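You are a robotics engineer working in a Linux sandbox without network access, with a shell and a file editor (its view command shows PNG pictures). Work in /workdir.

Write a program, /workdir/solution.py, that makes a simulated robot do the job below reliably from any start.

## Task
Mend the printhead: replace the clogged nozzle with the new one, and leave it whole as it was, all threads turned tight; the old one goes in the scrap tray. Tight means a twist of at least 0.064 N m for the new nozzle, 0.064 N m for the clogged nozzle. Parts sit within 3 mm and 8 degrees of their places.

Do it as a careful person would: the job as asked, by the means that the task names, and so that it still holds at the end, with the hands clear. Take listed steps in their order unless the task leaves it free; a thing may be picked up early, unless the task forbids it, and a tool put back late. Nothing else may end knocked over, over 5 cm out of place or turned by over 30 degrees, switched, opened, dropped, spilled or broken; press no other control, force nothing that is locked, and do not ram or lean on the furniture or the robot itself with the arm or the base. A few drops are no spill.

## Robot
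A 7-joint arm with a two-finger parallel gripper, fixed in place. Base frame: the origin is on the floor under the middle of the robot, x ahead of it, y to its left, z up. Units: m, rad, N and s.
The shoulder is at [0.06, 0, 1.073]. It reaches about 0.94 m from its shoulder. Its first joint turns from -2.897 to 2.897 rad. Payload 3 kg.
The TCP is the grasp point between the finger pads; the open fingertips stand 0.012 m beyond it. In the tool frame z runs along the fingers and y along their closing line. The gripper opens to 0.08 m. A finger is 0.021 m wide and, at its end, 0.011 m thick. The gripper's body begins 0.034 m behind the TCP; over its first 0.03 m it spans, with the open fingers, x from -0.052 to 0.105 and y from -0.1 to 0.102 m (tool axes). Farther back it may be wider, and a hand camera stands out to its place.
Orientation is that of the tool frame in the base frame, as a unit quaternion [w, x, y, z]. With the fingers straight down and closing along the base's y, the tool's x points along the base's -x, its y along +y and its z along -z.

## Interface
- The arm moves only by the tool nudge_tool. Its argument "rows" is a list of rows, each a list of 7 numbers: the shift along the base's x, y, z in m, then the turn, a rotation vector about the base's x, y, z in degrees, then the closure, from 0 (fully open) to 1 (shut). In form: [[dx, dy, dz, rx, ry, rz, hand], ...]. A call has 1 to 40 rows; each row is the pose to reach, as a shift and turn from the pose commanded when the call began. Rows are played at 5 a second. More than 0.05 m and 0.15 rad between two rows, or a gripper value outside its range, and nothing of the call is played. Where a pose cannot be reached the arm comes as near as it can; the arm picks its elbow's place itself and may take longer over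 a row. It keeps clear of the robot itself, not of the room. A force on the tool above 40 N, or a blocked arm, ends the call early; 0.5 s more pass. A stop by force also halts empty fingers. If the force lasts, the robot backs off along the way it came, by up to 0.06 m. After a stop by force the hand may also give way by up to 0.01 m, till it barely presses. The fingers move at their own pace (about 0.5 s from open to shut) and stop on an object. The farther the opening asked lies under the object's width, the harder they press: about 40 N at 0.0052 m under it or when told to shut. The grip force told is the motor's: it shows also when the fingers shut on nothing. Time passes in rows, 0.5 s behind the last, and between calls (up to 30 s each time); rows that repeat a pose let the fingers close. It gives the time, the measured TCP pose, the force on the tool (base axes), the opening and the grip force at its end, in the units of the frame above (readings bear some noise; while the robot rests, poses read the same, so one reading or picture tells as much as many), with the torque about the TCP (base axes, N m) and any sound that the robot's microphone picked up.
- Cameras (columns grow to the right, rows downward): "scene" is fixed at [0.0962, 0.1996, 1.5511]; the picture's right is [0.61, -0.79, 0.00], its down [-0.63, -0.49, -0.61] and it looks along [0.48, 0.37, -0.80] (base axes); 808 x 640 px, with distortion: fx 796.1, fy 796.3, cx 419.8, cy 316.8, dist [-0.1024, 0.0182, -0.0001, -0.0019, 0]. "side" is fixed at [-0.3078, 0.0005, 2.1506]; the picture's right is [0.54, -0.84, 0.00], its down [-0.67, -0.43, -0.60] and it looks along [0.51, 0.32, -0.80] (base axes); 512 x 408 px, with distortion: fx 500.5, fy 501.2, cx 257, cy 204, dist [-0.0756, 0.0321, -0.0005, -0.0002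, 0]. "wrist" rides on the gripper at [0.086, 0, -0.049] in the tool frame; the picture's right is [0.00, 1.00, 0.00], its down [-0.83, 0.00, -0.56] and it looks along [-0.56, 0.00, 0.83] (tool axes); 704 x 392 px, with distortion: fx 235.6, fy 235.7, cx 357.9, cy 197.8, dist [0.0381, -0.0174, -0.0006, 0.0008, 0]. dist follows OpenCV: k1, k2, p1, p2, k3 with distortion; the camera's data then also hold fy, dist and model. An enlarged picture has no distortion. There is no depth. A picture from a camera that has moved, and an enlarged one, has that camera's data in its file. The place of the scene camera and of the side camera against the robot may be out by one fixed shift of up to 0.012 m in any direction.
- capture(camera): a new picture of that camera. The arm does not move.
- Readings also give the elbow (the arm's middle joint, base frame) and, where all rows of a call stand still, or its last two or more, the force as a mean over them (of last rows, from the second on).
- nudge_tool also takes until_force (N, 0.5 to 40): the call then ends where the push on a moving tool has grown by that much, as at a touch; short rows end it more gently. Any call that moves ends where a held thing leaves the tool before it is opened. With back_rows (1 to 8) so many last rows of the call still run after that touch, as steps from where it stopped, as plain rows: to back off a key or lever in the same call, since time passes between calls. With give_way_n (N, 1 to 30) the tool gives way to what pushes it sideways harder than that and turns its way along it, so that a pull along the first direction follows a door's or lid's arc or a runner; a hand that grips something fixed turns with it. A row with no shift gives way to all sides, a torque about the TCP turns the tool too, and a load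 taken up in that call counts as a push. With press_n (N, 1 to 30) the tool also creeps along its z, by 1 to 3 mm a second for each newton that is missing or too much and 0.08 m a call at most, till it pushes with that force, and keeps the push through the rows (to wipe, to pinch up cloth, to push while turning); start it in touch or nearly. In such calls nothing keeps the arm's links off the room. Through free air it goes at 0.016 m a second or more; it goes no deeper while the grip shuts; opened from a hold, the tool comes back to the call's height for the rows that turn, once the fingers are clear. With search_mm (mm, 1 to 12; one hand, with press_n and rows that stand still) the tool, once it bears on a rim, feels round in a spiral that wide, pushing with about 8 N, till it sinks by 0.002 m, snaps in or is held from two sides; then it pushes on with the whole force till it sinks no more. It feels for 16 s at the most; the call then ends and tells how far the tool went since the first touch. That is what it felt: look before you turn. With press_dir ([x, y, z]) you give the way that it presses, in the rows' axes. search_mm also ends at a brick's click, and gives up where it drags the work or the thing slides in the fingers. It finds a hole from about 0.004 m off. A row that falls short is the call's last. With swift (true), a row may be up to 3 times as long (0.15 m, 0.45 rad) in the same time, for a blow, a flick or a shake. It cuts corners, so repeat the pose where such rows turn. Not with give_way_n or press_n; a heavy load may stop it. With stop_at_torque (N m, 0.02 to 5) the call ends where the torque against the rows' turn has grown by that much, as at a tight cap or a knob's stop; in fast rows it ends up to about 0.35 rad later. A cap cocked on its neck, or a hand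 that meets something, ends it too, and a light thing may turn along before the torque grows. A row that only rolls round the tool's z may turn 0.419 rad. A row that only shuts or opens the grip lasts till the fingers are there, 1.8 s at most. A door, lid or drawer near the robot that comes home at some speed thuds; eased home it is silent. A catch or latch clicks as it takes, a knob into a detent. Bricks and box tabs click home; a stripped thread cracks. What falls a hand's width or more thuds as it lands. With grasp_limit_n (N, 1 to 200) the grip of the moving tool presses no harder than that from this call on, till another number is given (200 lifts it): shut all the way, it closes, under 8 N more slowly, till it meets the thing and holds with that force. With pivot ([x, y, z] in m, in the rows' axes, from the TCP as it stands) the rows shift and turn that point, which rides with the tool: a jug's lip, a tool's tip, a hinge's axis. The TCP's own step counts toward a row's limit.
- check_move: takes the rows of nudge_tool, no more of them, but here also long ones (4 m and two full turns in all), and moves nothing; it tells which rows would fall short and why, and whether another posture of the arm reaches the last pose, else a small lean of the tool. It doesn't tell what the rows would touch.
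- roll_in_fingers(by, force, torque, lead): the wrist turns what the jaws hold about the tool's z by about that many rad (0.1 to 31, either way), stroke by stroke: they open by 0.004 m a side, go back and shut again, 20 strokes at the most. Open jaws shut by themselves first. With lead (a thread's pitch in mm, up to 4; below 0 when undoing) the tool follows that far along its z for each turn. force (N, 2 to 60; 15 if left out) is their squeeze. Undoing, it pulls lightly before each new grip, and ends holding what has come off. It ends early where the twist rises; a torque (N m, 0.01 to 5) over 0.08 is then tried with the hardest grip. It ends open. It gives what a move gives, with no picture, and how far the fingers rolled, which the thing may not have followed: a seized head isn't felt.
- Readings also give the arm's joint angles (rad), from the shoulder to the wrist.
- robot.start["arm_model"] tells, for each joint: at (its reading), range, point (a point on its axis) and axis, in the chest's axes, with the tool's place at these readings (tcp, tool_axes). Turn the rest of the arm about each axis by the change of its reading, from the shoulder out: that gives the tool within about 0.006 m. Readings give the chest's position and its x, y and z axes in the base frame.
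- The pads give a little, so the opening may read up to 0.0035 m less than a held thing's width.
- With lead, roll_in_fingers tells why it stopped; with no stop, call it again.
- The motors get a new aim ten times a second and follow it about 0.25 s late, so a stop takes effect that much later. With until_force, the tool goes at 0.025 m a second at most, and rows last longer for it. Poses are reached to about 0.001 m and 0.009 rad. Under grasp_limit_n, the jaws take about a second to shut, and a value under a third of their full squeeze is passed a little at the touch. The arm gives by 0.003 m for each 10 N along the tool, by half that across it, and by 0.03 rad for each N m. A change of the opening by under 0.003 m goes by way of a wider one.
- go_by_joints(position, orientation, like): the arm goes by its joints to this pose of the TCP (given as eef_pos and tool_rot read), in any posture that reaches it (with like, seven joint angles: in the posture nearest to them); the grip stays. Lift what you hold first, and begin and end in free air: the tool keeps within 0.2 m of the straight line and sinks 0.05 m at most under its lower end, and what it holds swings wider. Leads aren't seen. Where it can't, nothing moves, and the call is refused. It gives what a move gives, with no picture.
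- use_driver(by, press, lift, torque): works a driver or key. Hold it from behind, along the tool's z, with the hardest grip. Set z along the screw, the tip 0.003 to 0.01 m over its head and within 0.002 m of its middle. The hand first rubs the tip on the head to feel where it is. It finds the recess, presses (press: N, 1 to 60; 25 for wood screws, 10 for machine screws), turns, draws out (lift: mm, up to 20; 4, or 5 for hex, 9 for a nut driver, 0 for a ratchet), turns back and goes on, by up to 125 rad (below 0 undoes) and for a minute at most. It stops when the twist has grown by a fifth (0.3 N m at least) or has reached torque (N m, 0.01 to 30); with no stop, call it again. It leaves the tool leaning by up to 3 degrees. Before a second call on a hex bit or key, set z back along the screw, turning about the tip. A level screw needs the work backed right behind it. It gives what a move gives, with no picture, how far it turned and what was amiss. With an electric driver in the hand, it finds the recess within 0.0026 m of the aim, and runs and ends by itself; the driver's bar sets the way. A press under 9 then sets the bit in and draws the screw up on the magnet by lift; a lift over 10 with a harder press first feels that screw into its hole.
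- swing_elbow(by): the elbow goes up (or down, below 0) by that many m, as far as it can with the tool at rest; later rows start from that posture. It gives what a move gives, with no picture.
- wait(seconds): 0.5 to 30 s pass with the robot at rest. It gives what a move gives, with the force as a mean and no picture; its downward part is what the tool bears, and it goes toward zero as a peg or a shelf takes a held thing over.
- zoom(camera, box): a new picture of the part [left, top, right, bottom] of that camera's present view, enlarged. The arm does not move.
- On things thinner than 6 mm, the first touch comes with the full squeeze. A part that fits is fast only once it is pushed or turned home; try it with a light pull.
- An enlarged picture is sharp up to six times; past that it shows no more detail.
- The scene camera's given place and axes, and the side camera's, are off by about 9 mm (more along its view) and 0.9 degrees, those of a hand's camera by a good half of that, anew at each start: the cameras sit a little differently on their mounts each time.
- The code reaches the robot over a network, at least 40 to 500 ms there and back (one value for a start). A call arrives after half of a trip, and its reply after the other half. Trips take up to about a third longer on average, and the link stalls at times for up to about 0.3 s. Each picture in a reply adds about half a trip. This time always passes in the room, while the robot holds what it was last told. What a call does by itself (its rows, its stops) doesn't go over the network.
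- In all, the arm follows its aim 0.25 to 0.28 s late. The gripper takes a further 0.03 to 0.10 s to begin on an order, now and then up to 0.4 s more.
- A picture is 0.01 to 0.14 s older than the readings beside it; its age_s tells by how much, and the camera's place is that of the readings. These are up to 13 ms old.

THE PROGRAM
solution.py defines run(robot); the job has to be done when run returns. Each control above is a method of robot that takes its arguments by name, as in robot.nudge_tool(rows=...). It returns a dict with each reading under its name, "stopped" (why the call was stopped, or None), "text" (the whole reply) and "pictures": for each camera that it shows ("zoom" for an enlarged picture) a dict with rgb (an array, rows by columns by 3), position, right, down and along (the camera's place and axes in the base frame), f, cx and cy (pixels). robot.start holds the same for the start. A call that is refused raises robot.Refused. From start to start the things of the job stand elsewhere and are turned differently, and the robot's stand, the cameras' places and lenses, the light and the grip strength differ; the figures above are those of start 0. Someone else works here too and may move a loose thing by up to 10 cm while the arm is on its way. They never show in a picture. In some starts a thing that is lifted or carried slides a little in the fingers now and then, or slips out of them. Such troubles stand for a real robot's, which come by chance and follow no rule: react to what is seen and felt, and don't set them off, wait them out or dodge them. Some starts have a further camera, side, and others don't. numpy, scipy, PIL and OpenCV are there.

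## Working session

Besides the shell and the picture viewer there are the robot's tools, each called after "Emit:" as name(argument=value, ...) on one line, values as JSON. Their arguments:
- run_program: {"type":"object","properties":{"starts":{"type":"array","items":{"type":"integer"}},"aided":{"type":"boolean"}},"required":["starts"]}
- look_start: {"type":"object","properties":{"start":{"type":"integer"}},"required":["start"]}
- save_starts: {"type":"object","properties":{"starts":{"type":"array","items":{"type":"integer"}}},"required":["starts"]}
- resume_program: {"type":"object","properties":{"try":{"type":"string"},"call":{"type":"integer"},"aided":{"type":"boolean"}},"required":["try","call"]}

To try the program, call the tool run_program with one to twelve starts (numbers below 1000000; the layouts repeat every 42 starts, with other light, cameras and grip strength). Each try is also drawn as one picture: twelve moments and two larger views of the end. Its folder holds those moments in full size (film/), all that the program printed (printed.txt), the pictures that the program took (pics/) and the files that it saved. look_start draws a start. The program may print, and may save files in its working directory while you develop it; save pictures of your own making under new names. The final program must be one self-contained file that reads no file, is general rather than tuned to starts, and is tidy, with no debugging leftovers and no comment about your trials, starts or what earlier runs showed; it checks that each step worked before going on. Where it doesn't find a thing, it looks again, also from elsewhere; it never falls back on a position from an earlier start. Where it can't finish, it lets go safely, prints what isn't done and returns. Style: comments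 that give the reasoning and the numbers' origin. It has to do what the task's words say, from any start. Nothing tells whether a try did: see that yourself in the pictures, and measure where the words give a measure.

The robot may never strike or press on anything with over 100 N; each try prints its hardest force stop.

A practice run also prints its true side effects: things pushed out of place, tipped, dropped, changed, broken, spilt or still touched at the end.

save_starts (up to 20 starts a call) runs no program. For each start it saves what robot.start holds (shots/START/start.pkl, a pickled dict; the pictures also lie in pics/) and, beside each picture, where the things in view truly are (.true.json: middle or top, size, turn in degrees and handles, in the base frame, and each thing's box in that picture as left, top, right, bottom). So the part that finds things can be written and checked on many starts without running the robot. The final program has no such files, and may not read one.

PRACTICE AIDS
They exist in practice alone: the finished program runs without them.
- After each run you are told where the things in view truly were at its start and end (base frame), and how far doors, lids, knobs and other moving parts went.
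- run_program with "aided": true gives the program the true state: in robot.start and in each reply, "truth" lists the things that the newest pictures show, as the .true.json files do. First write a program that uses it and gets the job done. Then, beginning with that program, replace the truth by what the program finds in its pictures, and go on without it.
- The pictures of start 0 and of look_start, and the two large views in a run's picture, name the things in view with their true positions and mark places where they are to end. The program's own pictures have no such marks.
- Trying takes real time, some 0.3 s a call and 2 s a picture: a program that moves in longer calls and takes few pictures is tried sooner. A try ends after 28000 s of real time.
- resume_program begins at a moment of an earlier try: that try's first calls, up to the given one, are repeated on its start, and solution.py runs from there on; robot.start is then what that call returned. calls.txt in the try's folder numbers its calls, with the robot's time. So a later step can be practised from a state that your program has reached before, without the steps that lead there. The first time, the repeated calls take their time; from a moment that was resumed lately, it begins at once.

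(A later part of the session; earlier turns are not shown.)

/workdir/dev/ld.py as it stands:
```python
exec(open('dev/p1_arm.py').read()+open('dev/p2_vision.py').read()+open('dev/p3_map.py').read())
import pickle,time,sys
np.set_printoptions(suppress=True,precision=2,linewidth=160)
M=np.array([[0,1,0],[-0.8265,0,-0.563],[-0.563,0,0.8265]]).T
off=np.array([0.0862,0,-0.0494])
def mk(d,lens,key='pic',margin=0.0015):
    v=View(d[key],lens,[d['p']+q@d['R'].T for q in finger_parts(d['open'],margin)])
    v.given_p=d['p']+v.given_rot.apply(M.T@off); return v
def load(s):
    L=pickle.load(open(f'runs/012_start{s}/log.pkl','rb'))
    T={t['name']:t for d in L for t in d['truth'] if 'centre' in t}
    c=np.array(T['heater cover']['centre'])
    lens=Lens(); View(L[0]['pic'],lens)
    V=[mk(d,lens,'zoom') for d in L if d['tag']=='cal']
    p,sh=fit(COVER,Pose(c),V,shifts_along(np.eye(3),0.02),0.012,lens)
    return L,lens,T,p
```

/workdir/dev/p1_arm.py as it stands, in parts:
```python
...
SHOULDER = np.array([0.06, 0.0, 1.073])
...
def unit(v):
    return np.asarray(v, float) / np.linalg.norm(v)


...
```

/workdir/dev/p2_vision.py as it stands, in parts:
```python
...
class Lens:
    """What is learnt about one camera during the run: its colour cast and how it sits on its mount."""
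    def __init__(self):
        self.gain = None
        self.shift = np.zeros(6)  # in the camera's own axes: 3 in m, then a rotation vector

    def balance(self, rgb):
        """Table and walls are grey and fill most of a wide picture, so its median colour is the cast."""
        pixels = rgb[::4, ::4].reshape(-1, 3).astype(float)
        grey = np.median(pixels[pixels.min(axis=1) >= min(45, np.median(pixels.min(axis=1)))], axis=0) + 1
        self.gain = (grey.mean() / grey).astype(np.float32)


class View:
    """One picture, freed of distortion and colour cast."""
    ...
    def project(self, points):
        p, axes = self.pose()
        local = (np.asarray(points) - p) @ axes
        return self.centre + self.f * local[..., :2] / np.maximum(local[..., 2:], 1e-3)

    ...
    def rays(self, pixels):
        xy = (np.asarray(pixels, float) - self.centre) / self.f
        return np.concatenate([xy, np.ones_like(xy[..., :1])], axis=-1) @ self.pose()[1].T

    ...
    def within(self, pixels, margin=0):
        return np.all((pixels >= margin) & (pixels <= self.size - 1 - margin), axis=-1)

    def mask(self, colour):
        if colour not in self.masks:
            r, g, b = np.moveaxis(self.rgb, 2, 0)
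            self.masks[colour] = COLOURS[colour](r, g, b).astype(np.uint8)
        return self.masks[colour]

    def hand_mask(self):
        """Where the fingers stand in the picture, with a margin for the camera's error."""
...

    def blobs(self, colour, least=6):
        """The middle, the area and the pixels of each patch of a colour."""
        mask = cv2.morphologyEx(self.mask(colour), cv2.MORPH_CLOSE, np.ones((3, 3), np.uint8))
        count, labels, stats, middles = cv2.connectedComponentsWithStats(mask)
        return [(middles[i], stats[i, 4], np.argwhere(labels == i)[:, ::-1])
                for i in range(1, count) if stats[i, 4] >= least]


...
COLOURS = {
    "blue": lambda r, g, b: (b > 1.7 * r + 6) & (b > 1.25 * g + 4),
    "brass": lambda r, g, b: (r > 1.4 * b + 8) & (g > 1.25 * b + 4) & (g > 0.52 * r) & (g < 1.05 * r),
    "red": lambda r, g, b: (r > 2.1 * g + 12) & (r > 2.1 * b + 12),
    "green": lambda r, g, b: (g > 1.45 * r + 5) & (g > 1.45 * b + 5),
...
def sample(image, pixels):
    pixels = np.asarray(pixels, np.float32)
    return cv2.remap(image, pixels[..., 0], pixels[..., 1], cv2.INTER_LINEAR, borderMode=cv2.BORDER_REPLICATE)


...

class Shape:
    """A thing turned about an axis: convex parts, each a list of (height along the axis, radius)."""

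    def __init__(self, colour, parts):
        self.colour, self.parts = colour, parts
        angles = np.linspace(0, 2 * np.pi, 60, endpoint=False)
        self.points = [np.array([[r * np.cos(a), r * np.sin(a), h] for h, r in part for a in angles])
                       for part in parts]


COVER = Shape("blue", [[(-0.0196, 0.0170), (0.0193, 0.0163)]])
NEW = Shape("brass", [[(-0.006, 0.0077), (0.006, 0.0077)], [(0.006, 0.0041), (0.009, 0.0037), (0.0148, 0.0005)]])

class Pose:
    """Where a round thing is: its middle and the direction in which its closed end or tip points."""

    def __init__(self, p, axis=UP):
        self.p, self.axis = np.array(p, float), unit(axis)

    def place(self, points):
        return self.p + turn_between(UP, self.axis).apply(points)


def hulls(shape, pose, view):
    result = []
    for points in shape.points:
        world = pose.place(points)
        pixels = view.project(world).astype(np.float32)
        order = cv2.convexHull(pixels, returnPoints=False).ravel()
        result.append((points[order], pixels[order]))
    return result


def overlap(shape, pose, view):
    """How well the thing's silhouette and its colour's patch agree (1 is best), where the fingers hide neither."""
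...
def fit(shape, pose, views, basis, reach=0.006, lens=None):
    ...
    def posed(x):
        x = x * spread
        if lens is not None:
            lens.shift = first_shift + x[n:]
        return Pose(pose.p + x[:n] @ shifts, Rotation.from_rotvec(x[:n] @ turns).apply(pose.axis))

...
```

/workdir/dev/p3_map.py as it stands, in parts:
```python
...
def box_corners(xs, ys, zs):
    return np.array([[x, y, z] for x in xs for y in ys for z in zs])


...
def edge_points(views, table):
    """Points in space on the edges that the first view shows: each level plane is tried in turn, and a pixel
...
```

View /workdir/c2.png

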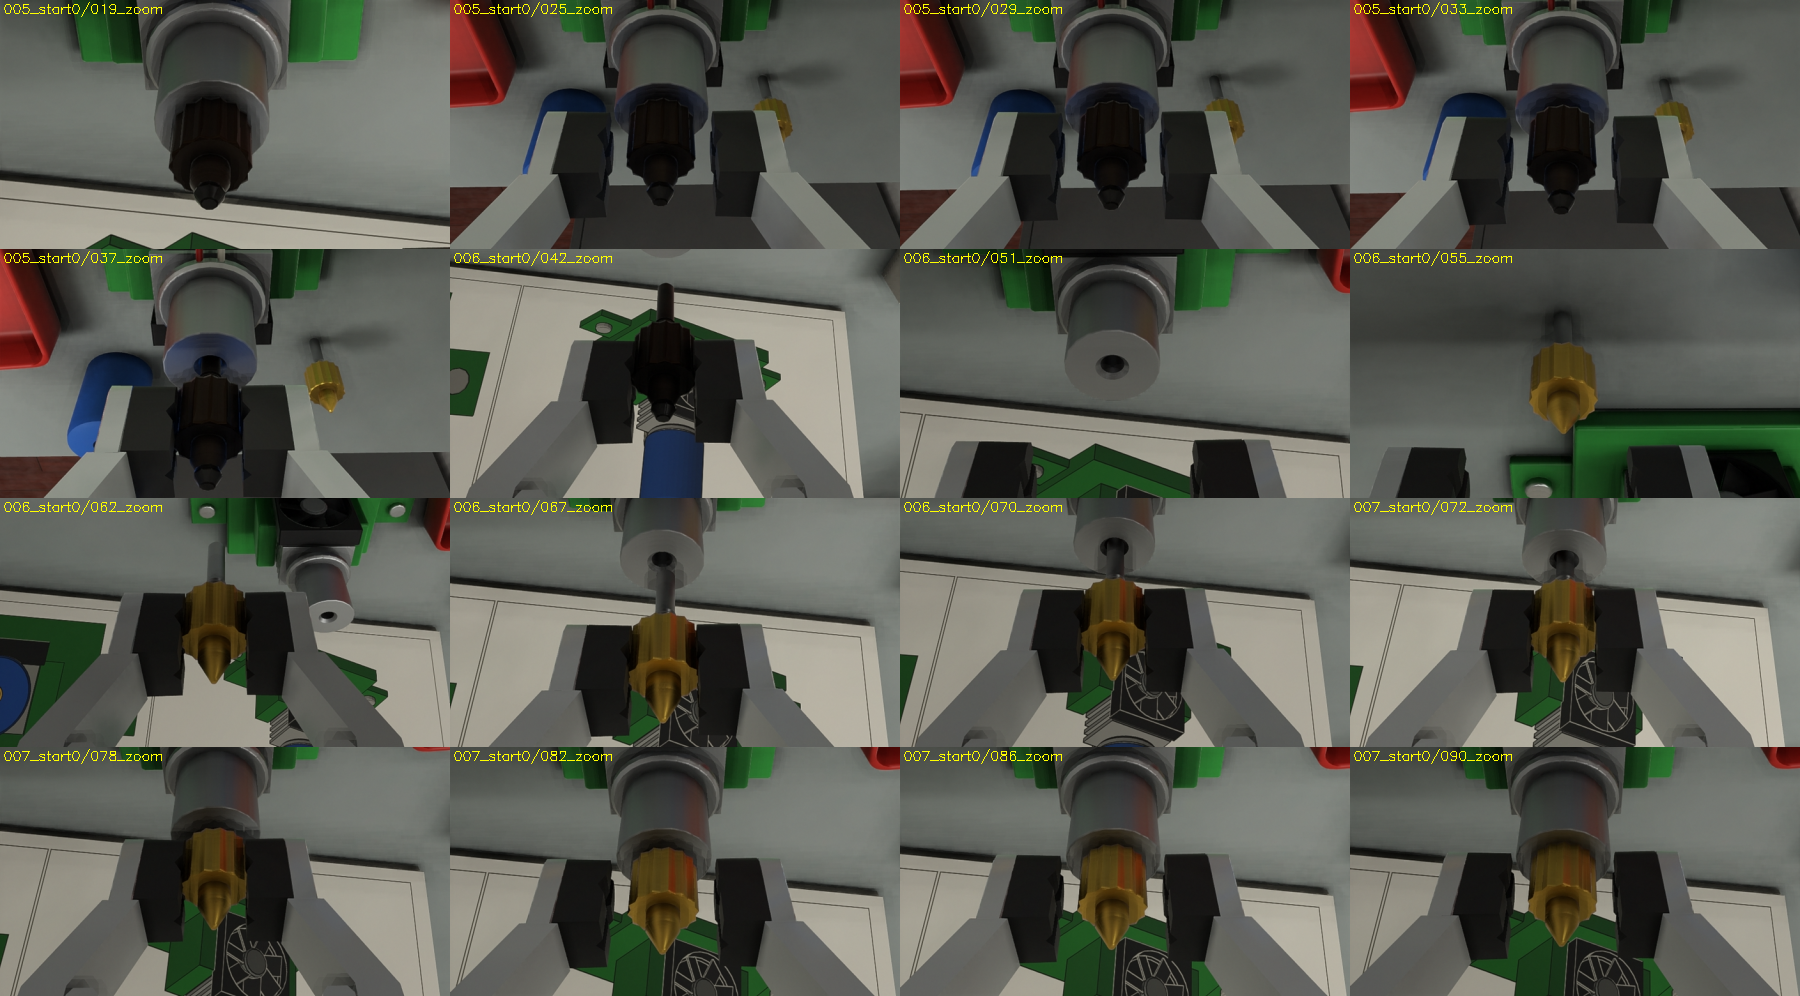

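```bash
cd /workdir; cat > dev/t_guess.py <<'E'
exec(open('dev/ld.py').read())
import json,glob
def cover_guesses(views):
    found=[]
    for view in views:
        eye, axes = view.pose()
        for middle, area, _ in view.blobs("blue", 25):
            ray = unit(view.rays(middle))
            seen = 0.0333*0.039*np.hypot(*ray[:2]) + np.pi*0.0166**2*abs(ray[2])
            pose = Pose(eye + ray*view.f*np.sqrt(seen/area/(ray@axes[:,2])**3))
            if np.linalg.norm(pose.p-SHOULDER)<1.15 and pose.p[2]<SHOULDER[2]:
                found.append((overlap(COVER,pose,view),pose.p))
    return sorted(found,key=lambda g:-g[0])
for s in range(30):
    d=pickle.load(open(f'shots/{s}/start.pkl','rb'))
    T={}
    for f in glob.glob(f'shots/{s}/pics/*.true.json'):
        for t in json.load(open(f))['things']: T[t['name']]=t
    c=np.array(T['heater cover']['centre'])
    o=f'{s}'
    for cam in ('scene','side','wrist'):
        g=cover_guesses([View(d['pictures'][cam],Lens())])
        o+=f' | {cam} '+' '.join(f"{a:.2f}:{np.linalg.norm((p-c)[:2])*100:.0f}/{(p-c)[2]*100:.0f}" for a,p in g[:3])
    print(o)
E
python3 dev/t_guess.py
```

```text
0 | scene 0.95:0/-0 0.83:26/-11 0.78:34/-14 | side 0.86:0/0 | wrist 0.90:4/-5 0.68:26/-5
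1 | scene 0.92:0/2 | side 0.90:1/-0 0.86:34/-15 0.70:31/-13 | wrist 0.68:25/-16
2 | scene 0.95:2/1 0.80:30/-12 | side 0.90:1/-1 0.57:18/-29 | wrist 0.91:1/-0 0.86:33/-5 0.73:31/-7
3 | scene 0.94:1/2 | side 0.78:5/-3 | wrist 0.72:25/-15 0.45:95/17
4 | scene 0.94:1/-1 0.84:33/-13 0.67:24/-7 | side 0.91:0/0 | wrist 0.91:1/-1
5 | scene 0.95:1/-1 0.84:39/-11 0.66:31/-6 | side 0.90:1/1 | wrist 0.91:1/0 0.64:40/-10
6 | scene 0.94:2/1 | side 0.86:2/2 | wrist 0.92:0/-0 0.64:42/-7
7 | scene 0.94:2/3 0.81:39/-21 0.79:32/-17 | side 0.92:1/0 0.62:29/-41 | wrist 0.93:1/0 0.69:20/-4
8 | scene 0.95:1/0 0.77:43/-15 | side 0.93:1/1 | wrist 0.93:0/0 0.92:33/-4 0.73:31/-6
9 | scene 0.94:2/-0 | side 0.89:0/-3 0.81:36/-18 0.64:27/-9 | wrist 0.89:1/-1 0.66:38/-10
10 | scene 0.93:1/0 | side 0.91:1/-0 | wrist 0.86:37/-2 0.61:25/-16
11 | scene 0.96:2/-1 0.75:37/-11 | side 0.87:1/1 | wrist 0.91:0/-1 0.78:33/-6
12 | scene 0.93:1/-1 | side 0.89:2/2 | wrist 0.63:36/-29
13 | scene 0.95:2/2 | side 0.91:1/-3 0.84:32/-17 0.65:31/-10 | wrist 0.92:1/-0 0.78:29/-5
14 | scene 0.92:1/-1 | side 0.90:1/-3 0.86:31/-17 0.65:30/-11 | wrist 0.90:2/0
15 | scene 0.92:4/2 | side 0.92:1/0 | wrist 0.85:37/-2 0.71:35/-4
16 | scene 0.94:2/-0 | side 0.92:1/-0 | wrist 0.90:1/0 0.63:34/-8
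17 | scene 0.94:1/2 | side 0.83:1/-1 | wrist 0.92:0/-1
18 | scene 0.93:1/-1 | side 0.90:0/1 | wrist 0.91:1/-1
19 | scene 0.69:21/-12 | side 0.88:0/-1 0.84:34/-18 0.72:32/-15 | wrist 0.89:1/-1
20 | scene 0.94:2/-2 0.81:37/-13 0.67:26/-7 | side 0.92:2/1 | wrist 0.92:1/-1 0.72:29/-5
21 | scene 0.92:2/1 | side 0.92:2/-0 | wrist 0.89:1/0
22 | scene 0.91:1/1 | side 0.88:2/1 | wrist 0.92:0/-0 0.73:35/-6
23 | scene 0.92:1/0 0.63:36/-46 0.52:20/-28 | side 0.88:1/-1 0.85:35/-15 0.69:28/-10 | wrist 0.92:0/1 0.76:31/-3
24 | scene 0.93:1/2 | side 0.90:1/-1 0.85:38/-16 0.68:33/-10 | wrist 0.89:2/-1
25 | scene 0.95:2/1 0.78:35/-12 | side 0.89:4/2 | wrist 0.92:1/-0 0.69:29/-4
26 | scene 0.94:1/-1 0.81:40/-12 0.68:23/-7 | side 0.91:0/-1 0.61:51/-60 0.53:18/-34 | wrist 0.91:2/-1 0.71:33/-6
27 | scene 0.95:1/1 | side 0.87:4/4 | wrist 0.87:8/-6
28 | scene 0.94:1/-1 | side 0.83:4/-2 | wrist 0.92:1/0
29 | scene 0.95:2/-0 | side 0.90:0/2 | wrist 
```

```bash
cd /workdir; cat > dev/p2b_find.py <<'E'


def cover_guesses(views):
    """Places that an upright cover would have to stand at to give each blue patch its size, the likeliest first.
    The cards show covers too, but their outlines fit worse and they don't agree between the cameras."""
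    found = []
    for view in views:
        eye, axes = view.pose()
        for middle, area, _ in view.blobs("blue", 25):
            ray = unit(view.rays(middle))
            seen = 4 * COVER.radius * COVER.top * np.hypot(*ray[:2]) + np.pi * COVER.radius ** 2 * abs(ray[2])
            pose = Pose(eye + ray * view.f * np.sqrt(seen / area / (ray @ axes[:, 2]) ** 3))
            if np.linalg.norm(pose.p - SHOULDER) < 1.15 and pose.p[2] < SHOULDER[2]:
                found.append((overlap(COVER, pose, view), pose.p))
    score = [fit + 0.05 * sum(np.linalg.norm(p - q) < 0.07 for _, q in found) for fit, p in found]
    return [found[i][1] for i in np.argsort(score)[::-1] if found[i][0] > 0.5]


def sightings(shape, views):
    """Points at which patches of the thing's colour and about its size meet, with the number of views that agree."""
    rays = []
    for i, view in enumerate(views):
        eye, axes = view.pose()
        for middle, area, _ in view.blobs(shape.colour):
            ray = unit(view.rays(middle))
            rays.append((i, eye, ray, area * (ray @ axes[:, 2]) ** 3 / view.f ** 2))
    met = []
    for k, (i, eye, ray, size) in enumerate(rays):
        for j, other_eye, other_ray, other_size in rays[:k]:
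            if i == j or ray @ other_ray > 0.998:
                continue
            far = np.linalg.lstsq(np.column_stack([ray, -other_ray]), other_eye - eye, rcond=None)[0]
            a, b = eye + far[0] * ray, other_eye + far[1] * other_ray
            # A thing half hidden shows less than its end face; aslant, it shows about twice that.
            shares = np.array([size, other_size]) * far ** 2 / (np.pi * shape.radius ** 2)
            if far.min() > 0.04 and np.linalg.norm(a - b) < 0.003 + 0.3 * shape.radius \
                    and 0.2 < shares.min() and shares.max() < 3:
                met.append(((a + b) / 2, {i, j}))
    result = []
    while met:
        near = [[np.linalg.norm(p - q) < 0.012 for q, _ in met] for p, _ in met]
        group = max(near, key=sum)
        members = [m for m, inside in zip(met, group) if inside]
        result.append((np.median([p for p, _ in members], axis=0), len(set().union(*(v for _, v in members)))))
        met = [m for m, inside in zip(met, group) if not inside]
    return result
E
python3 - <<'E'
import re
s=open('/workdir/dev/p2_vision.py').read()
s=s.replace('''        self.colour, self.parts = colour, parts
''','''        self.colour, self.parts = colour, parts
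        self.radius = max(r for part in parts for _, r in part)
        self.top = max(h for part in parts for h, _ in part)
''')
open('/workdir/dev/p2_vision.py','w').write(s)
s=open('/workdir/dev/ld.py').read()
s=s.replace("open('dev/p3_map.py').read()","open('dev/p2b_find.py').read()+open('dev/p3_map.py').read()")
open('/workdir/dev/ld.py','w').write(s)
E
cat > dev/t_sight.py <<'E'
exec(open('dev/ld.py').read())
ims=[]; store={}
for s in (0,2,3,5,6,10,14,15,16,17,23,25):
    L,lens,T,p=load(s)
    store[s]=(lens.shift,lens.gain,p.p)
    V=[mk(d,lens) for d in L if d['tag']=='survey']
    n=np.array(T['new nozzle']['centre'])
    print(s,'cover',[(np.round((q-p.p)*1e3).tolist(),k) for q,k in sightings(COVER,V)])
    print('   new',[(np.round((q-n)*1e3).tolist(),k) for q,k in sightings(NEW,V)])
    v=V[0]; g=(np.arange(400)-200)*0.002
    X,Y=np.meshgrid(p.p[0]+g,p.p[1]-g); px=v.project(np.dstack([X,Y,X*0+.74]))
    ims.append(np.uint8(sample(v.rgb,px).clip(0,255))[...,::-1]*v.within(px)[...,None])
pickle.dump(store,open('dev/cal.pkl','wb'))
cv2.imwrite('c.png',np.vstack([np.hstack(ims[i:i+4]) for i in (0,4,8)]))
E
python3 dev/t_sight.py
```

```text
0 cover [([-1.0, -2.0, 1.0], 4), ([193.0, 101.0, -18.0], 4), ([-1.0, 155.0, 14.0], 3), ([13.0, 191.0, -18.0], 2), ([8.0, 171.0, -3.0], 2), ([20.0, 216.0, -41.0], 2)]
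   new [([-0.0, -2.0, 6.0], 4), ([59.0, 271.0, 180.0], 4), ([-353.0, 60.0, 21.0], 4), ([-352.0, 10.0, 3.0], 3), ([-372.0, 342.0, 68.0], 4), ([-364.0, 69.0, 4.0], 3), ([148.0, 176.0, 37.0], 3)]
2 cover [([-1.0, -2.0, 1.0], 4), ([-123.0, 218.0, 15.0], 4), ([77.0, 193.0, -17.0], 4)]
   new [([307.0, 245.0, 40.0], 4), ([-74.0, 39.0, 22.0], 3), ([-0.0, -1.0, 7.0], 3), ([211.0, 338.0, 178.0], 2)]
3 cover [([-1.0, -1.0, 2.0], 4), ([219.0, 208.0, -16.0], 4), ([19.0, 209.0, 17.0], 3)]
   new [([-0.0, -0.0, 7.0], 4), ([-247.0, 309.0, 69.0], 4), ([-225.0, 26.0, 22.0], 3)]
5 cover [([-1.0, -1.0, 1.0], 4), ([138.0, 222.0, -18.0], 4), ([-62.0, 250.0, 7.0], 4), ([-64.0, 236.0, 17.0], 3), ([-67.0, 213.0, 26.0], 2)]
   new [([1.0, -7.0, 0.0], 4), ([234.0, 130.0, 53.0], 4), ([-204.0, -147.0, 15.0], 3), ([-206.0, -103.0, 35.0], 3), ([-243.0, -72.0, -18.0], 3), ([-224.0, 177.0, 84.0], 3)]
6 cover [([-1.0, -2.0, 1.0], 4), ([159.0, 241.0, -20.0], 4)]
   new [([-0.0, -1.0, 5.0], 4), ([-314.0, 165.0, 67.0], 4), ([-291.0, -164.0, 1.0], 3), ([-293.0, -117.0, 21.0], 3), ([-323.0, -94.0, -22.0], 3), ([167.0, 133.0, 40.0], 2)]
10 cover [([-1.0, -0.0, -0.0], 4), ([223.0, 89.0, -20.0], 4), ([76.0, 231.0, 26.0], 2), ([92.0, 243.0, 19.0], 2), ([104.0, 252.0, 14.0], 2)]
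   new [([443.0, -21.0, 37.0], 4), ([434.0, 108.0, 177.0], 4), ([-1.0, -1.0, 7.0], 3), ([-7.0, 95.0, 22.0], 3)]
14 cover [([0.0, -0.0, -0.0], 4), ([163.0, 195.0, -19.0], 4), ([-37.0, 215.0, 14.0], 3), ([-33.0, 252.0, -11.0], 2), ([-33.0, 232.0, 1.0], 2), ([-33.0, 273.0, -25.0], 2)]
   new [([-401.0, -168.0, 0.0], 4), ([-399.0, -120.0, 22.0], 4), ([1.0, -1.0, 6.0], 4), ([-420.0, 165.0, 66.0], 4), ([-456.0, 174.0, 81.0], 3), ([-454.0, 189.0, 106.0], 3), ([69.0, 91.0, 37.0], 3)]
15 cover [([-1.0, -1.0, -1.0], 4), ([282.0, 52.0, -23.0], 4)]
   new [([-1.0, -2.0, 4.0], 4), ([-301.0, 294.0, 21.0], 4), ([-115.0, 506.0, 68.0], 4), ([-337.0, 258.0, 4.0], 3), ([207.0, 140.0, 35.0], 3)]
16 cover [([0.0, -1.0, 0.0], 4), ([119.0, 226.0, -20.0], 4), ([-85.0, 224.0, 12.0], 2), ([-85.0, 214.0, 25.0], 2), ([-84.0, 239.0, 15.0], 2)]
   new [([83.0, 213.0, 29.0], 4), ([-341.0, -26.0, 14.0], 3), ([-360.0, 258.0, 59.0], 3), ([-5.0, -14.0, 25.0], 3)]
17 cover [([-0.0, -1.0, 0.0], 4), ([99.0, 207.0, -19.0], 4), ([-103.0, 207.0, 28.0], 2)]
   new [([-188.0, -49.0, 22.0], 4), ([-1.0, -1.0, 9.0], 4), ([116.0, 254.0, 181.0], 4), ([216.0, 174.0, 37.0], 4), ([-208.0, 233.0, 70.0], 4), ([-189.0, -99.0, 3.0], 3)]
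23 cover [([-1.0, -1.0, 1.0], 4), ([100.0, 215.0, -17.0], 4), ([-99.0, 265.0, -6.0], 2), ([-100.0, 231.0, 14.0], 2)]
   new [([-195.0, 15.0, 0.0], 4), ([-194.0, 65.0, 20.0], 4), ([1.0, -1.0, 9.0], 4), ([211.0, 292.0, 41.0], 4), ([-215.0, 346.0, 69.0], 4), ([-249.0, 352.0, 85.0], 4), ([-248.0, 368.0, 109.0], 3), ([-291.0, 57.0, 24.0], 2)]
25 cover [([0.0, -1.0, 1.0], 4), ([105.0, 214.0, -19.0], 4), ([-97.0, 227.0, 21.0], 2)]
   new [([-454.0, -83.0, 21.0], 4), ([1.0, -2.0, 5.0], 4), ([-45.0, 141.0, 40.0], 4), ([-454.0, -134.0, 2.0], 3), ([-474.0, 203.0, 67.0], 4), ([-506.0, 206.0, 85.0], 3)]
```

View /workdir/c.png

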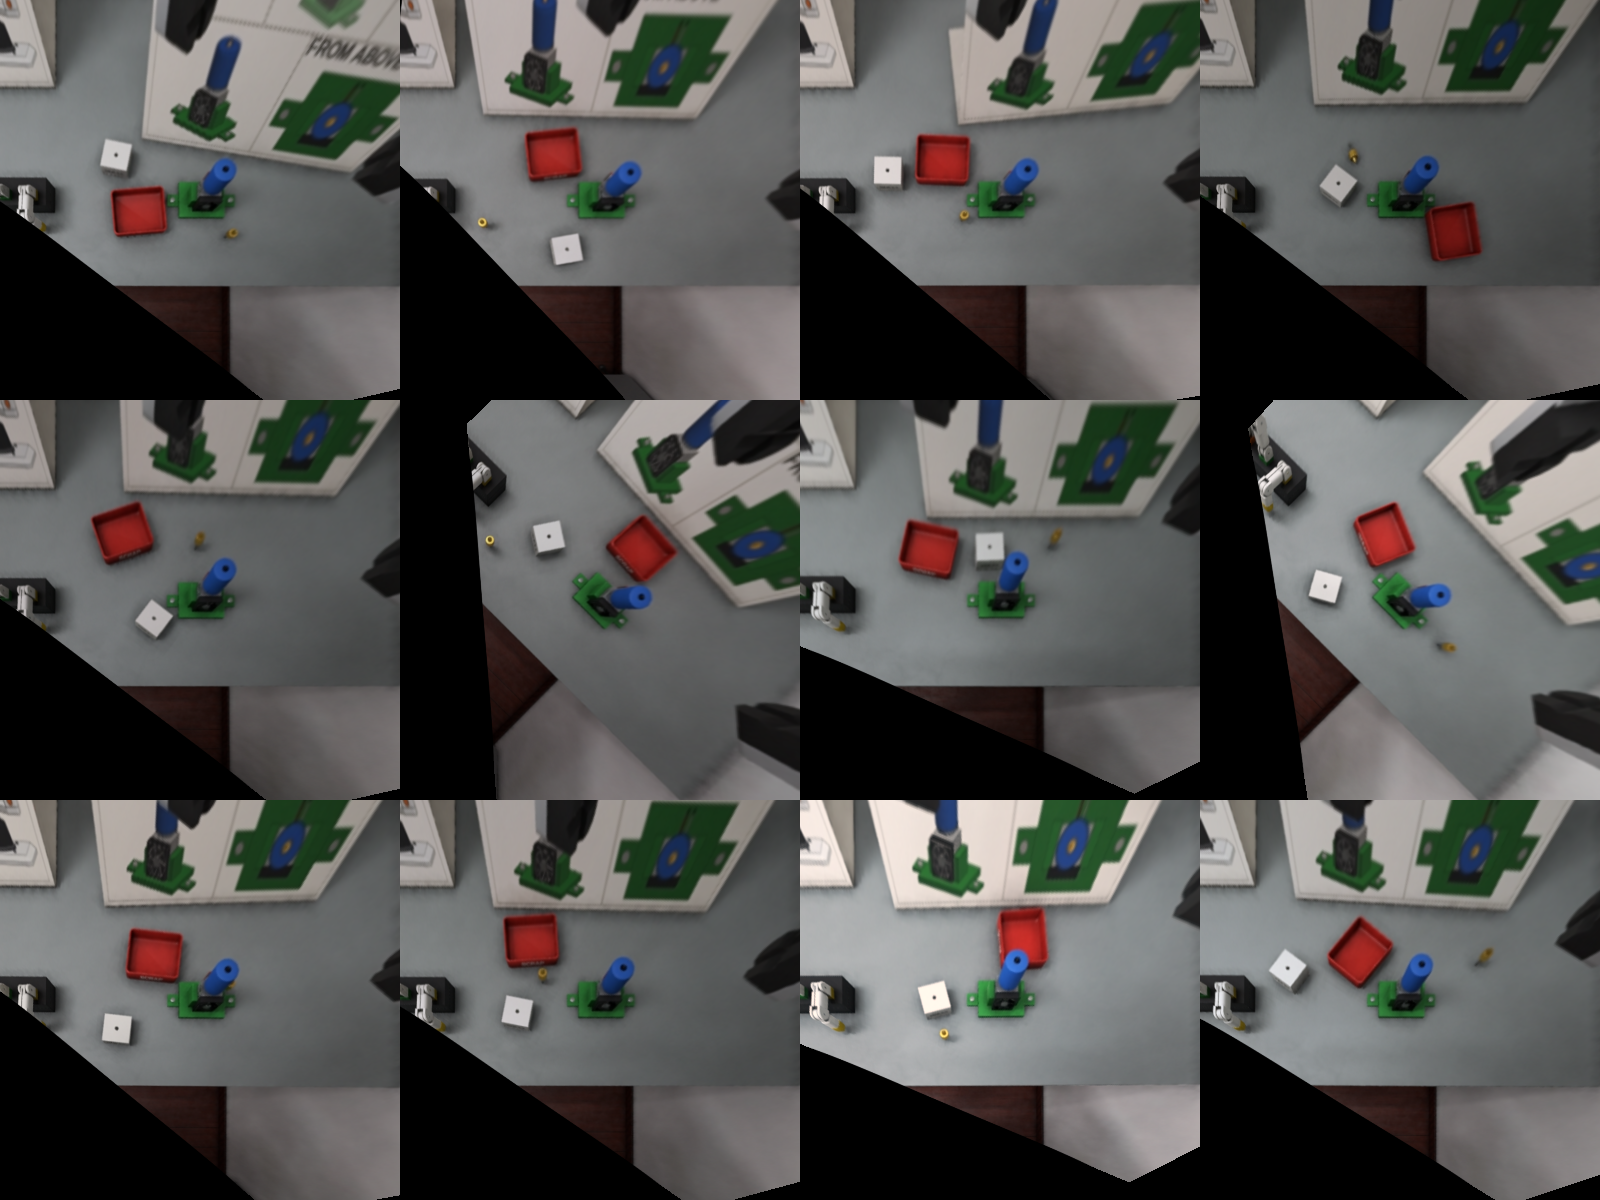

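```bash
cd /workdir; cp -r dev dev_old; cat > dev/p1_arm.py <<'E'
"""Replaces a printhead's clogged nozzle: cover off, old nozzle into the tray, new nozzle in, cover on.

Everything is measured with the hand's camera, which is first calibrated on the bolted printhead. Each step
is a loop that looks, acts and looks again, so a thing that was moved or has slipped is simply sought anew.
Units are m, rad and N. The parts' sizes were measured on the parts; no place in the room is assumed.
"""
import cv2
import numpy as np
from scipy import ndimage
from scipy.optimize import least_squares
from scipy.spatial import cKDTree
from scipy.spatial.transform import Rotation

X, Y, UP = np.eye(3)

# The arm, from the task's text and robot.start["arm_model"]: the wrist's centre lies 0.207 m behind the
# TCP and 0.088 m beside the tool's axis, and comes no farther from the shoulder than 0.719 m.
SHOULDER = np.array([0.06, 0.0, 1.073])
WRIST_BACK, WRIST_ASIDE, STRETCH = 0.207, 0.088, 0.719
ROLLS = (-1.8, 3.35)  # the last joint's range, less 0.3 rad at each end
FULL_OPENING = 0.08
FINGERTIP = 0.012


class Setback(Exception):
    """A move didn't end as planned; its step looks again and starts over."""


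class GiveUp(Exception):
    """A step can't be finished; the text says why."""


# ---------------------------------------------------------------------------------------------- geometry

def unit(v):
    return np.asarray(v, float) / np.linalg.norm(v)


def flat(angle):
    return np.array([np.cos(angle), np.sin(angle), 0.0])


def apart(p, q):
    """The distance as seen from above."""
    return np.linalg.norm((np.asarray(p) - q)[..., :2], axis=-1)


def angle_between(a, b):
    return np.arctan2(np.linalg.norm(np.cross(a, b)), a @ b)


def bearing(p):
    """The direction in which the shoulder sees a point."""
    return np.arctan2(p[1] - SHOULDER[1], p[0] - SHOULDER[0])


def wrap(angle):
    return (angle + np.pi) % (2 * np.pi) - np.pi


def across(axis):
    """Two unit vectors at right angles to the axis and to each other."""
    u = unit(np.cross(axis, X if abs(axis[0]) < 0.8 else Y))
    return u, np.cross(axis, u)


def turn_between(a, b):
    """The smallest rotation that takes the direction a to the direction b."""
    axis = np.cross(a, b)
    return Rotation.from_rotvec(angle_between(a, b) * (unit(axis) if np.linalg.norm(axis) > 1e-9 else across(a)[0]))


def tool_down(yaw, pitch=0.0):
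    """Fingers down with the camera on the side `yaw`, then tipped about the closing line (above 0: camera up)."""
    x = flat(yaw)
    return Rotation.from_matrix(np.column_stack([x, np.cross(-UP, x), -UP])) * Rotation.from_rotvec(pitch * Y)


def roll_and_lean(p, rot):
    """Splits a tool pose into its roll and its lean. The roll is 0 with the camera on the robot's side. It is
    about minus the last joint's angle, so it is wrapped about the middle of that joint's range."""
    lean = turn_between(-UP, rot.apply(UP))
    x = (lean.inv() * rot).apply(X)
    middle = np.mean(ROLLS)
    return wrap(np.arctan2(x[1], x[0]) - bearing(p) - np.pi - middle) + middle, lean.as_rotvec()


def tool_rolled(p, roll, lean=0.0):
    """The reverse, with the wrist leaning toward the robot."""
    return Rotation.from_rotvec(lean * flat(bearing(p) - np.pi / 2)) * tool_down(bearing(p) + np.pi + roll)


def spare_reach(p, rot):
    """How far the arm is from full stretch in this pose."""
    z = rot.apply(UP)
    d = p - WRIST_BACK * z - SHOULDER
    along = d @ z
    return STRETCH - np.hypot(along, np.linalg.norm(d - along * z) - WRIST_ASIDE)


def line(start, end, step=0.03):
    """Poses along a straight line; the roll goes the way that keeps the last joint inside its range."""
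    (roll0, lean0), (roll1, lean1) = roll_and_lean(*start), roll_and_lean(*end)
    yaw = bearing(start[0]) + np.pi + roll0
    swing = wrap(bearing(end[0]) - bearing(start[0])) + roll1 - roll0
    turn = abs(swing) + np.linalg.norm(lean1 - lean0)
    count = int(np.ceil(max(np.linalg.norm(end[0] - start[0]) / step, turn / 0.13, 1)))  # a row may turn 0.15 rad
    return [(start[0] + t * (end[0] - start[0]),
             Rotation.from_rotvec(lean0 + t * (lean1 - lean0)) * tool_down(yaw + t * swing))
            for t in np.arange(1, count + 1) / count]


class Pose:
    """Where a round thing is. Its axis points to its closed end or tip."""

    def __init__(self, p, rot=None):
        self.p, self.rot = np.array(p, float), Rotation.identity() if rot is None else rot
        self.axis = self.rot.apply(UP)

    def place(self, points):
        return self.p + self.rot.apply(points)

    def seen_from(self, p, rot):
        return Pose(rot.inv().apply(self.p - p), rot.inv() * self.rot)

    def carried_by(self, p, rot):
        return Pose(p + rot.apply(self.p), rot * self.rot)


# --------------------------------------------------------------------------------------------------- arm

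class Arm:
    """Moves to poses in the base frame. Rows are counted from the measured pose, so each move also makes up
    for what the one before fell short by."""

    def __init__(self, robot):
        self.robot = robot
        self.closure = 0.0
        self.take(robot.start)

    def take(self, reply):
        self.p = np.array(reply["eef_pos"], float)
        w, x, y, z = reply["tool_rot"]
        self.rot = Rotation.from_quat([x, y, z, w])
        self.opening = reply["opening"]
        self.stopped = reply.get("stopped")
        return reply

    @property
    def pose(self):
        return self.p, self.rot

    def rows(self, poses, origin):
        return [[*map(float, p - origin[0]), *map(float, (rot * origin[1].inv()).as_rotvec(degrees=True)),
                 self.closure] for p, rot in poses]

    def play(self, poses, **options):
        """Plays poses as rows; tells whether all of them were played."""
        origin = self.pose
        while poses:
            # A call takes 40 rows; 16 of them stay clear of the half turn where a rotation vector flips.
            count = 40 if all((rot * origin[1].inv()).magnitude() < 2.4 for _, rot in poses[:40]) else 16
            part, poses = poses[:count], poses[count:]
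            self.take(self.robot.nudge_tool(rows=self.rows(part, origin), **options))
            if self.stopped:
                return False
            origin = part[-1]
        return True

    def move(self, p, rot=None, step=0.03, **options):
        return self.play(line(self.pose, (p, self.rot if rot is None else rot), step), **options)

    def stay(self, rows, **options):
        return self.play([self.pose] * rows, **options)

    def settle(self, p, rot):
        """Long moves end 1 or 2 mm off, short ones within 0.4 mm."""
        for _ in range(3):
            if np.linalg.norm(self.p - p) < 0.0004 and (self.rot * rot.inv()).magnitude() < 0.007:
                break
            if not self.move(p, rot):
                break

    def open_to(self, width):
        self.closure = float(np.clip(1 - width / FULL_OPENING, 0, 1))
        self.stay(2)

    def grip(self, force):
        self.closure = 1.0
        self.stay(3, grasp_limit_n=force)

    def roll(self, **how):
        reply = self.take(self.robot.roll_in_fingers(**how))
        self.closure = float(np.clip(1 - self.opening / FULL_OPENING, 0, 1))
        return reply
E
python3 - <<'E'
s=open('/workdir/dev/p2_vision.py').read()
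a=s.index('class Pose:'); b=s.index('def hulls')
s=s[:a]+s[b:]
s=s.replace("Rotation.from_rotvec(x[:n] @ turns).apply(pose.axis))","Rotation.from_rotvec(x[:n] @ turns) * pose.rot)")
s=s.replace('''    "red": lambda''','''    "dark": lambda r, g, b: (r < 0.36 * grey) & (r >= b),
    "red": lambda''').replace('lambda r, g, b:','lambda r, g, b, grey:').replace('COLOURS[colour](r, g, b)','COLOURS[colour](r, g, b, self.lens.grey)')
s=s.replace('''        self.gain = (grey.mean() / grey).astype(np.float32)''','''        self.grey = grey.mean()
        self.gain = (self.grey / grey).astype(np.float32)''').replace("        self.gain = None\n","        self.gain = self.grey = None\n")
a=s.index('class Shape:'); b=s.index('def hulls')
s=s[:a]+'''def rings(part, count=60):
    angles = np.linspace(0, 2 * np.pi, count, endpoint=False)
    return np.array([[r * np.cos(a), r * np.sin(a), h] for h, r in part for a in angles])


class Shape:
    """A thing turned about an axis. Its convex parts are lists of (height along the axis, radius); `plain` parts
    lack its colour. It is gripped with `force` N, with the TCP `hold` m up its axis."""

    def __init__(self, name, colour, parts, plain, hold, force):
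        self.name, self.colour, self.hold, self.force = name, colour, hold, force
        self.points = [rings(part) for part in parts]
        self.body = np.vstack([rings(np.linspace(part[0], part[-1], 5), 16) for part in parts + plain])
        self.radius = max(r for part in parts for _, r in part)
        self.bottom, self.top = self.body[:, 2].min(), self.body[:, 2].max()


# A nozzle's heights count from the middle of its ribbed head, the cover's from its own middle.
HEAD = [(-0.006, 0.0077), (0.006, 0.0077)]
TIP = [(0.006, 0.0041), (0.009, 0.0037), (0.0148, 0.0005)]
STEM = [(-0.026, 0.0025), (-0.006, 0.0025)]
# Held 8 mm above the head's middle, a seated nozzle leaves 2 mm between fingertips and heater.
NEW = Shape("new nozzle", "brass", [HEAD, TIP], [STEM], hold=0.008, force=25)
OLD = Shape("clogged nozzle", "dark", [HEAD, TIP, STEM], [], hold=0.008, force=25)
# The cover comes off at about 4 N, so 20 N hold it without crushing it.
COVER = Shape("cover", "blue", [[(-0.0196, 0.0170), (0.0193, 0.0163)]], [], hold=0.007, force=20)


'''+s[b:]
open('/workdir/dev/p2_vision.py','w').write(s)
E
cat >> dev/p3_map.py <<'E'


def surface(xs, ys, zs, step):
    """Points all over a box."""
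    grid = box_corners(*(np.linspace(a, b, int(np.ceil(abs(b - a) / step)) + 1) for a, b in (xs, ys, zs)))
    return grid[np.any(np.isclose(grid, grid.min(axis=0)) | np.isclose(grid, grid.max(axis=0)), axis=1)]


# The hand in the tool frame, with the task's spans: its body, the camera, and the wrist behind them.
HAND = np.vstack([surface((-0.052, 0.04), (-0.06, 0.06), (-0.1, -0.034), 0.01),
                  surface((-0.035, 0.035), (-0.102, 0.102), (-0.12, -0.034), 0.01),
                  surface((0.04, 0.105), (-0.025, 0.025), (-0.09, -0.034), 0.01),
                  surface((-0.055, 0.055), (-0.055, 0.055), (-0.27, -0.12), 0.03)])


def finger_points(opening):
    return np.vstack([surface((-0.0105, 0.0105), side * (opening / 2 + np.array(ys)), zs, 0.005)
                      for side in (-1, 1) for ys, zs in (((0, 0.012), (-0.009, FINGERTIP)),
                                                         ((0.005, 0.02), (-0.016, -0.009)),
                                                         ((0.005, 0.027), (-0.034, -0.02)))])


class Room:
    """What stands on the table around the printhead. Each known point is taken as the top of a column."""

    CELL, CELLS, LEVEL, LEVELS = 0.003, 340, 0.004, 80

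    def __init__(self, middle, table):
        self.table = table
        self.corner = middle[:2] - self.CELL * self.CELLS / 2
        self.points = np.zeros((0, 3))
        self.fixed = np.zeros((0, 3))
        self.free = self.beside = None

    def cells(self, points):
        return tuple(np.clip(np.round((points[:, :2] - self.corner) / self.CELL).astype(int), 0, self.CELLS - 1).T)

    def plane(self, z):
        """The middles of all cells at a height."""
        xs, ys = np.meshgrid(*(c + self.CELL * np.arange(self.CELLS) for c in self.corner), indexing="ij")
        return np.dstack([xs, ys, np.full_like(xs, z)])

    def update(self, views):
        """Takes in a survey. What it can't see stays as it was, and so do the tall things, which it sees in part."""
        first = views[0]
        points = edge_points(views, self.table)
        points = points[points[:, 2] > self.table + 0.006]  # lower ones are the table's own grain and shadows
        if len(points):
            points = points[cKDTree(points).query_ball_point(points, 0.007, return_length=True) >= 6]
        old = self.points
        if len(old):
            old = old[~first.shows(old) | (old[:, 2] > self.table + 0.11)]
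        self.points, self.beside = np.vstack([old, points]), None
        self.free = self.bare_table(first)

    def bare_table(self, view):
        """For each cell, how far it is from anything that isn't plain grey table top."""
        plane = self.plane(self.table)
        colour = np.log(cv2.GaussianBlur(sample(view.rgb, view.project(plane)), (0, 0), 1) + 8)
        slope = np.hypot(*(cv2.Sobel(colour, -1, *d, scale=1 / 8) for d in ((1, 0), (0, 1)))).max(axis=2)
        plain = (slope < 0.022) & (np.ptp(colour, axis=2) < 0.3) & view.shows(plane)
        labels, _ = ndimage.label(ndimage.binary_opening(plain, iterations=2))
        near = apart(plane, plane[self.CELLS // 2, self.CELLS // 2]) < 0.15
        table = 1 + np.bincount(labels[near], minlength=2)[1:].argmax()
        return ndimage.distance_transform_edt(labels == table) * self.CELL

    def add(self, shape, pose):
        self.points, self.beside = np.vstack([self.points, pose.place(shape.body)]), None

    def erase(self, shape, pose):
        """Takes a thing out, with the 5 mm by which the survey's points scatter."""
        if len(self.points):
            local = pose.rot.inv().apply(self.points - pose.p)
            inside = (np.hypot(local[:, 0], local[:, 1]) < shape.radius + 0.005) \
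                & (local[:, 2] > shape.bottom - 0.005) & (local[:, 2] < shape.top + 0.012)
            self.points, self.beside = self.points[~inside], None

    def build(self):
        points = np.vstack([self.points, self.fixed])
        heights = np.zeros((self.CELLS, self.CELLS), np.float32)
        np.maximum.at(heights, self.cells(points), points[:, 2] - self.table)
        # A card shows only its print, so the gaps between points higher than the printhead are filled.
        tall = np.where(heights > 0.04, heights, 0)
        tall[apart(self.plane(0), self.corner.tolist() + np.full(2, self.CELL * self.CELLS / 2).tolist()[:1]) < 0] = 0
        heights = np.maximum(heights, cv2.morphologyEx(tall, cv2.MORPH_CLOSE, np.ones((31, 31), np.uint8)))
        self.beside = self.CELL * np.array([cv2.distanceTransform(np.uint8(heights < self.LEVEL * k + 0.002), cv2.DIST_L2, 5)
                                            for k in range(self.LEVELS)])

    def gap(self, points):
        """The least distance, up to 0.03 m, from these points to anything that stands on the table."""
        if self.beside is None:
            self.build()
        down = np.arange(8)[:, None]
        levels = np.floor((points[:, 2] - self.table) / self.LEVEL).astype(int) - down
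        beside = self.beside[(levels.clip(0, self.LEVELS - 1), *self.cells(points))]
        return min(0.03, np.hypot(beside, down * self.LEVEL).min())
E
python3 - <<'E'
s=open('/workdir/dev/p3_map.py').read()
s=s.replace('''        # A card shows only its print, so the gaps between points higher than the printhead are filled.
        tall = np.where(heights > 0.04, heights, 0)
        tall[apart(self.plane(0), self.corner.tolist() + np.full(2, self.CELL * self.CELLS / 2).tolist()[:1]) < 0] = 0
''','''        # A card shows only its print, so gaps of up to 0.09 m between tall points are filled, except by the printhead.
        tall = np.where((heights > 0.045) & (apart(self.plane(0), self.middle) > 0.06), heights, 0)
''')
s=s.replace("        self.table = table\n        self.corner","        self.middle, self.table = middle, table\n        self.corner")
s=s.replace("apart(plane, plane[self.CELLS // 2, self.CELLS // 2]) < 0.15","apart(plane, self.middle) < 0.15")
open('/workdir/dev/p3_map.py','w').write(s)
s=open('/workdir/dev/p2_vision.py').read()
s=s.replace('''    def blobs(self''','''    def shows(self, points):
        """Which points lie in the picture and not behind the fingers."""
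        pixels = self.project(points)
        columns, rows = np.moveaxis(np.clip(pixels, 0, self.size - 1).astype(int), -1, 0)
        return self.within(pixels, 4) & (self.hand_mask()[rows, columns] == 0)

    def blobs(self''')
open('/workdir/dev/p2_vision.py','w').write(s)
s=open('/workdir/dev/ld.py').read()
s+='''
CAL=pickle.load(open('dev/cal.pkl','rb'))
def quick(s):
    L=pickle.load(open(f'runs/012_start{s}/log.pkl','rb'))
    T={t['name']:t for d in L for t in d['truth'] if 'centre' in t}
    lens=Lens(); View(L[0]['pic'],lens); lens.shift=CAL[s][0]
    return L,lens,T,Pose(CAL[s][2])
'''
open('/workdir/dev/ld.py','w').write(s)
E
cat > dev/t_room.py <<'E'
exec(open('dev/ld.py').read())
ims=[]
for s in (0,2,10,14,16,23):
    L,lens,T,p=quick(s)
    V=[mk(d,lens) for d in L if d['tag']=='survey']
    print(s,lens.grey,[(np.round((q-p.p)*1e2).tolist(),k,round(np.mean([overlap(COVER,Pose(q),v) for v in V]),2)) for q,k in sightings(COVER,V) if k>2])
    r=Room(p.p,0.74); t=time.time(); r.update(V); t1=time.time(); r.build(); print(t1-t,time.time()-t1)
    h=(r.beside==0).sum(axis=0)*0.004
    im=cv2.applyColorMap(np.uint8(np.clip(np.sqrt(h/0.2)*255,0,255)),cv2.COLORMAP_JET); im[h==0]=0
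    f=np.uint8(np.where(r.free>0,60+r.free*2000,0).clip(0,255)); im[h==0]=f[h==0][:,None]
    ims.append(cv2.resize(np.rot90(im),None,fx=1.6,fy=1.6,interpolation=0))
cv2.imwrite('c.png',np.vstack([np.hstack(ims[:3]),np.hstack(ims[3:])]))
E
python3 dev/t_room.py
```

```text
0 128.33333333333334 [([-0.0, -0.0, 0.0], 4, np.float64(0.92)), ([19.0, 10.0, -2.0], 4, np.float64(0.64)), ([-0.0, 15.0, 1.0], 3, np.float64(0.66))]
4.706749439239502 0.13897299766540527
2 132.33333333333334 [([-0.0, -0.0, 0.0], 4, np.float64(0.91)), ([-12.0, 22.0, 2.0], 4, np.float64(0.71)), ([8.0, 19.0, -2.0], 4, np.float64(0.65))]
4.927908182144165 0.12893056869506836
10 117.66666666666667 [([-0.0, -0.0, -0.0], 4, np.float64(0.92)), ([22.0, 9.0, -2.0], 4, np.float64(0.66))]
4.9096550941467285 0.14133310317993164
14 124.33333333333333 [([0.0, -0.0, -0.0], 4, np.float64(0.92)), ([16.0, 19.0, -2.0], 4, np.float64(0.66)), ([-4.0, 21.0, 1.0], 3, np.float64(0.64))]
5.198858737945557 0.13218379020690918
16 123.66666666666667 [([0.0, -0.0, 0.0], 4, np.float64(0.92)), ([12.0, 23.0, -2.0], 4, np.float64(0.67))]
4.812595367431641 0.13106346130371094
23 169.66666666666666 [([-0.0, -0.0, 0.0], 4, np.float64(0.9)), ([10.0, 22.0, -2.0], 4, np.float64(0.68))]
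6.3358447551727295 0.14674687385559082
```

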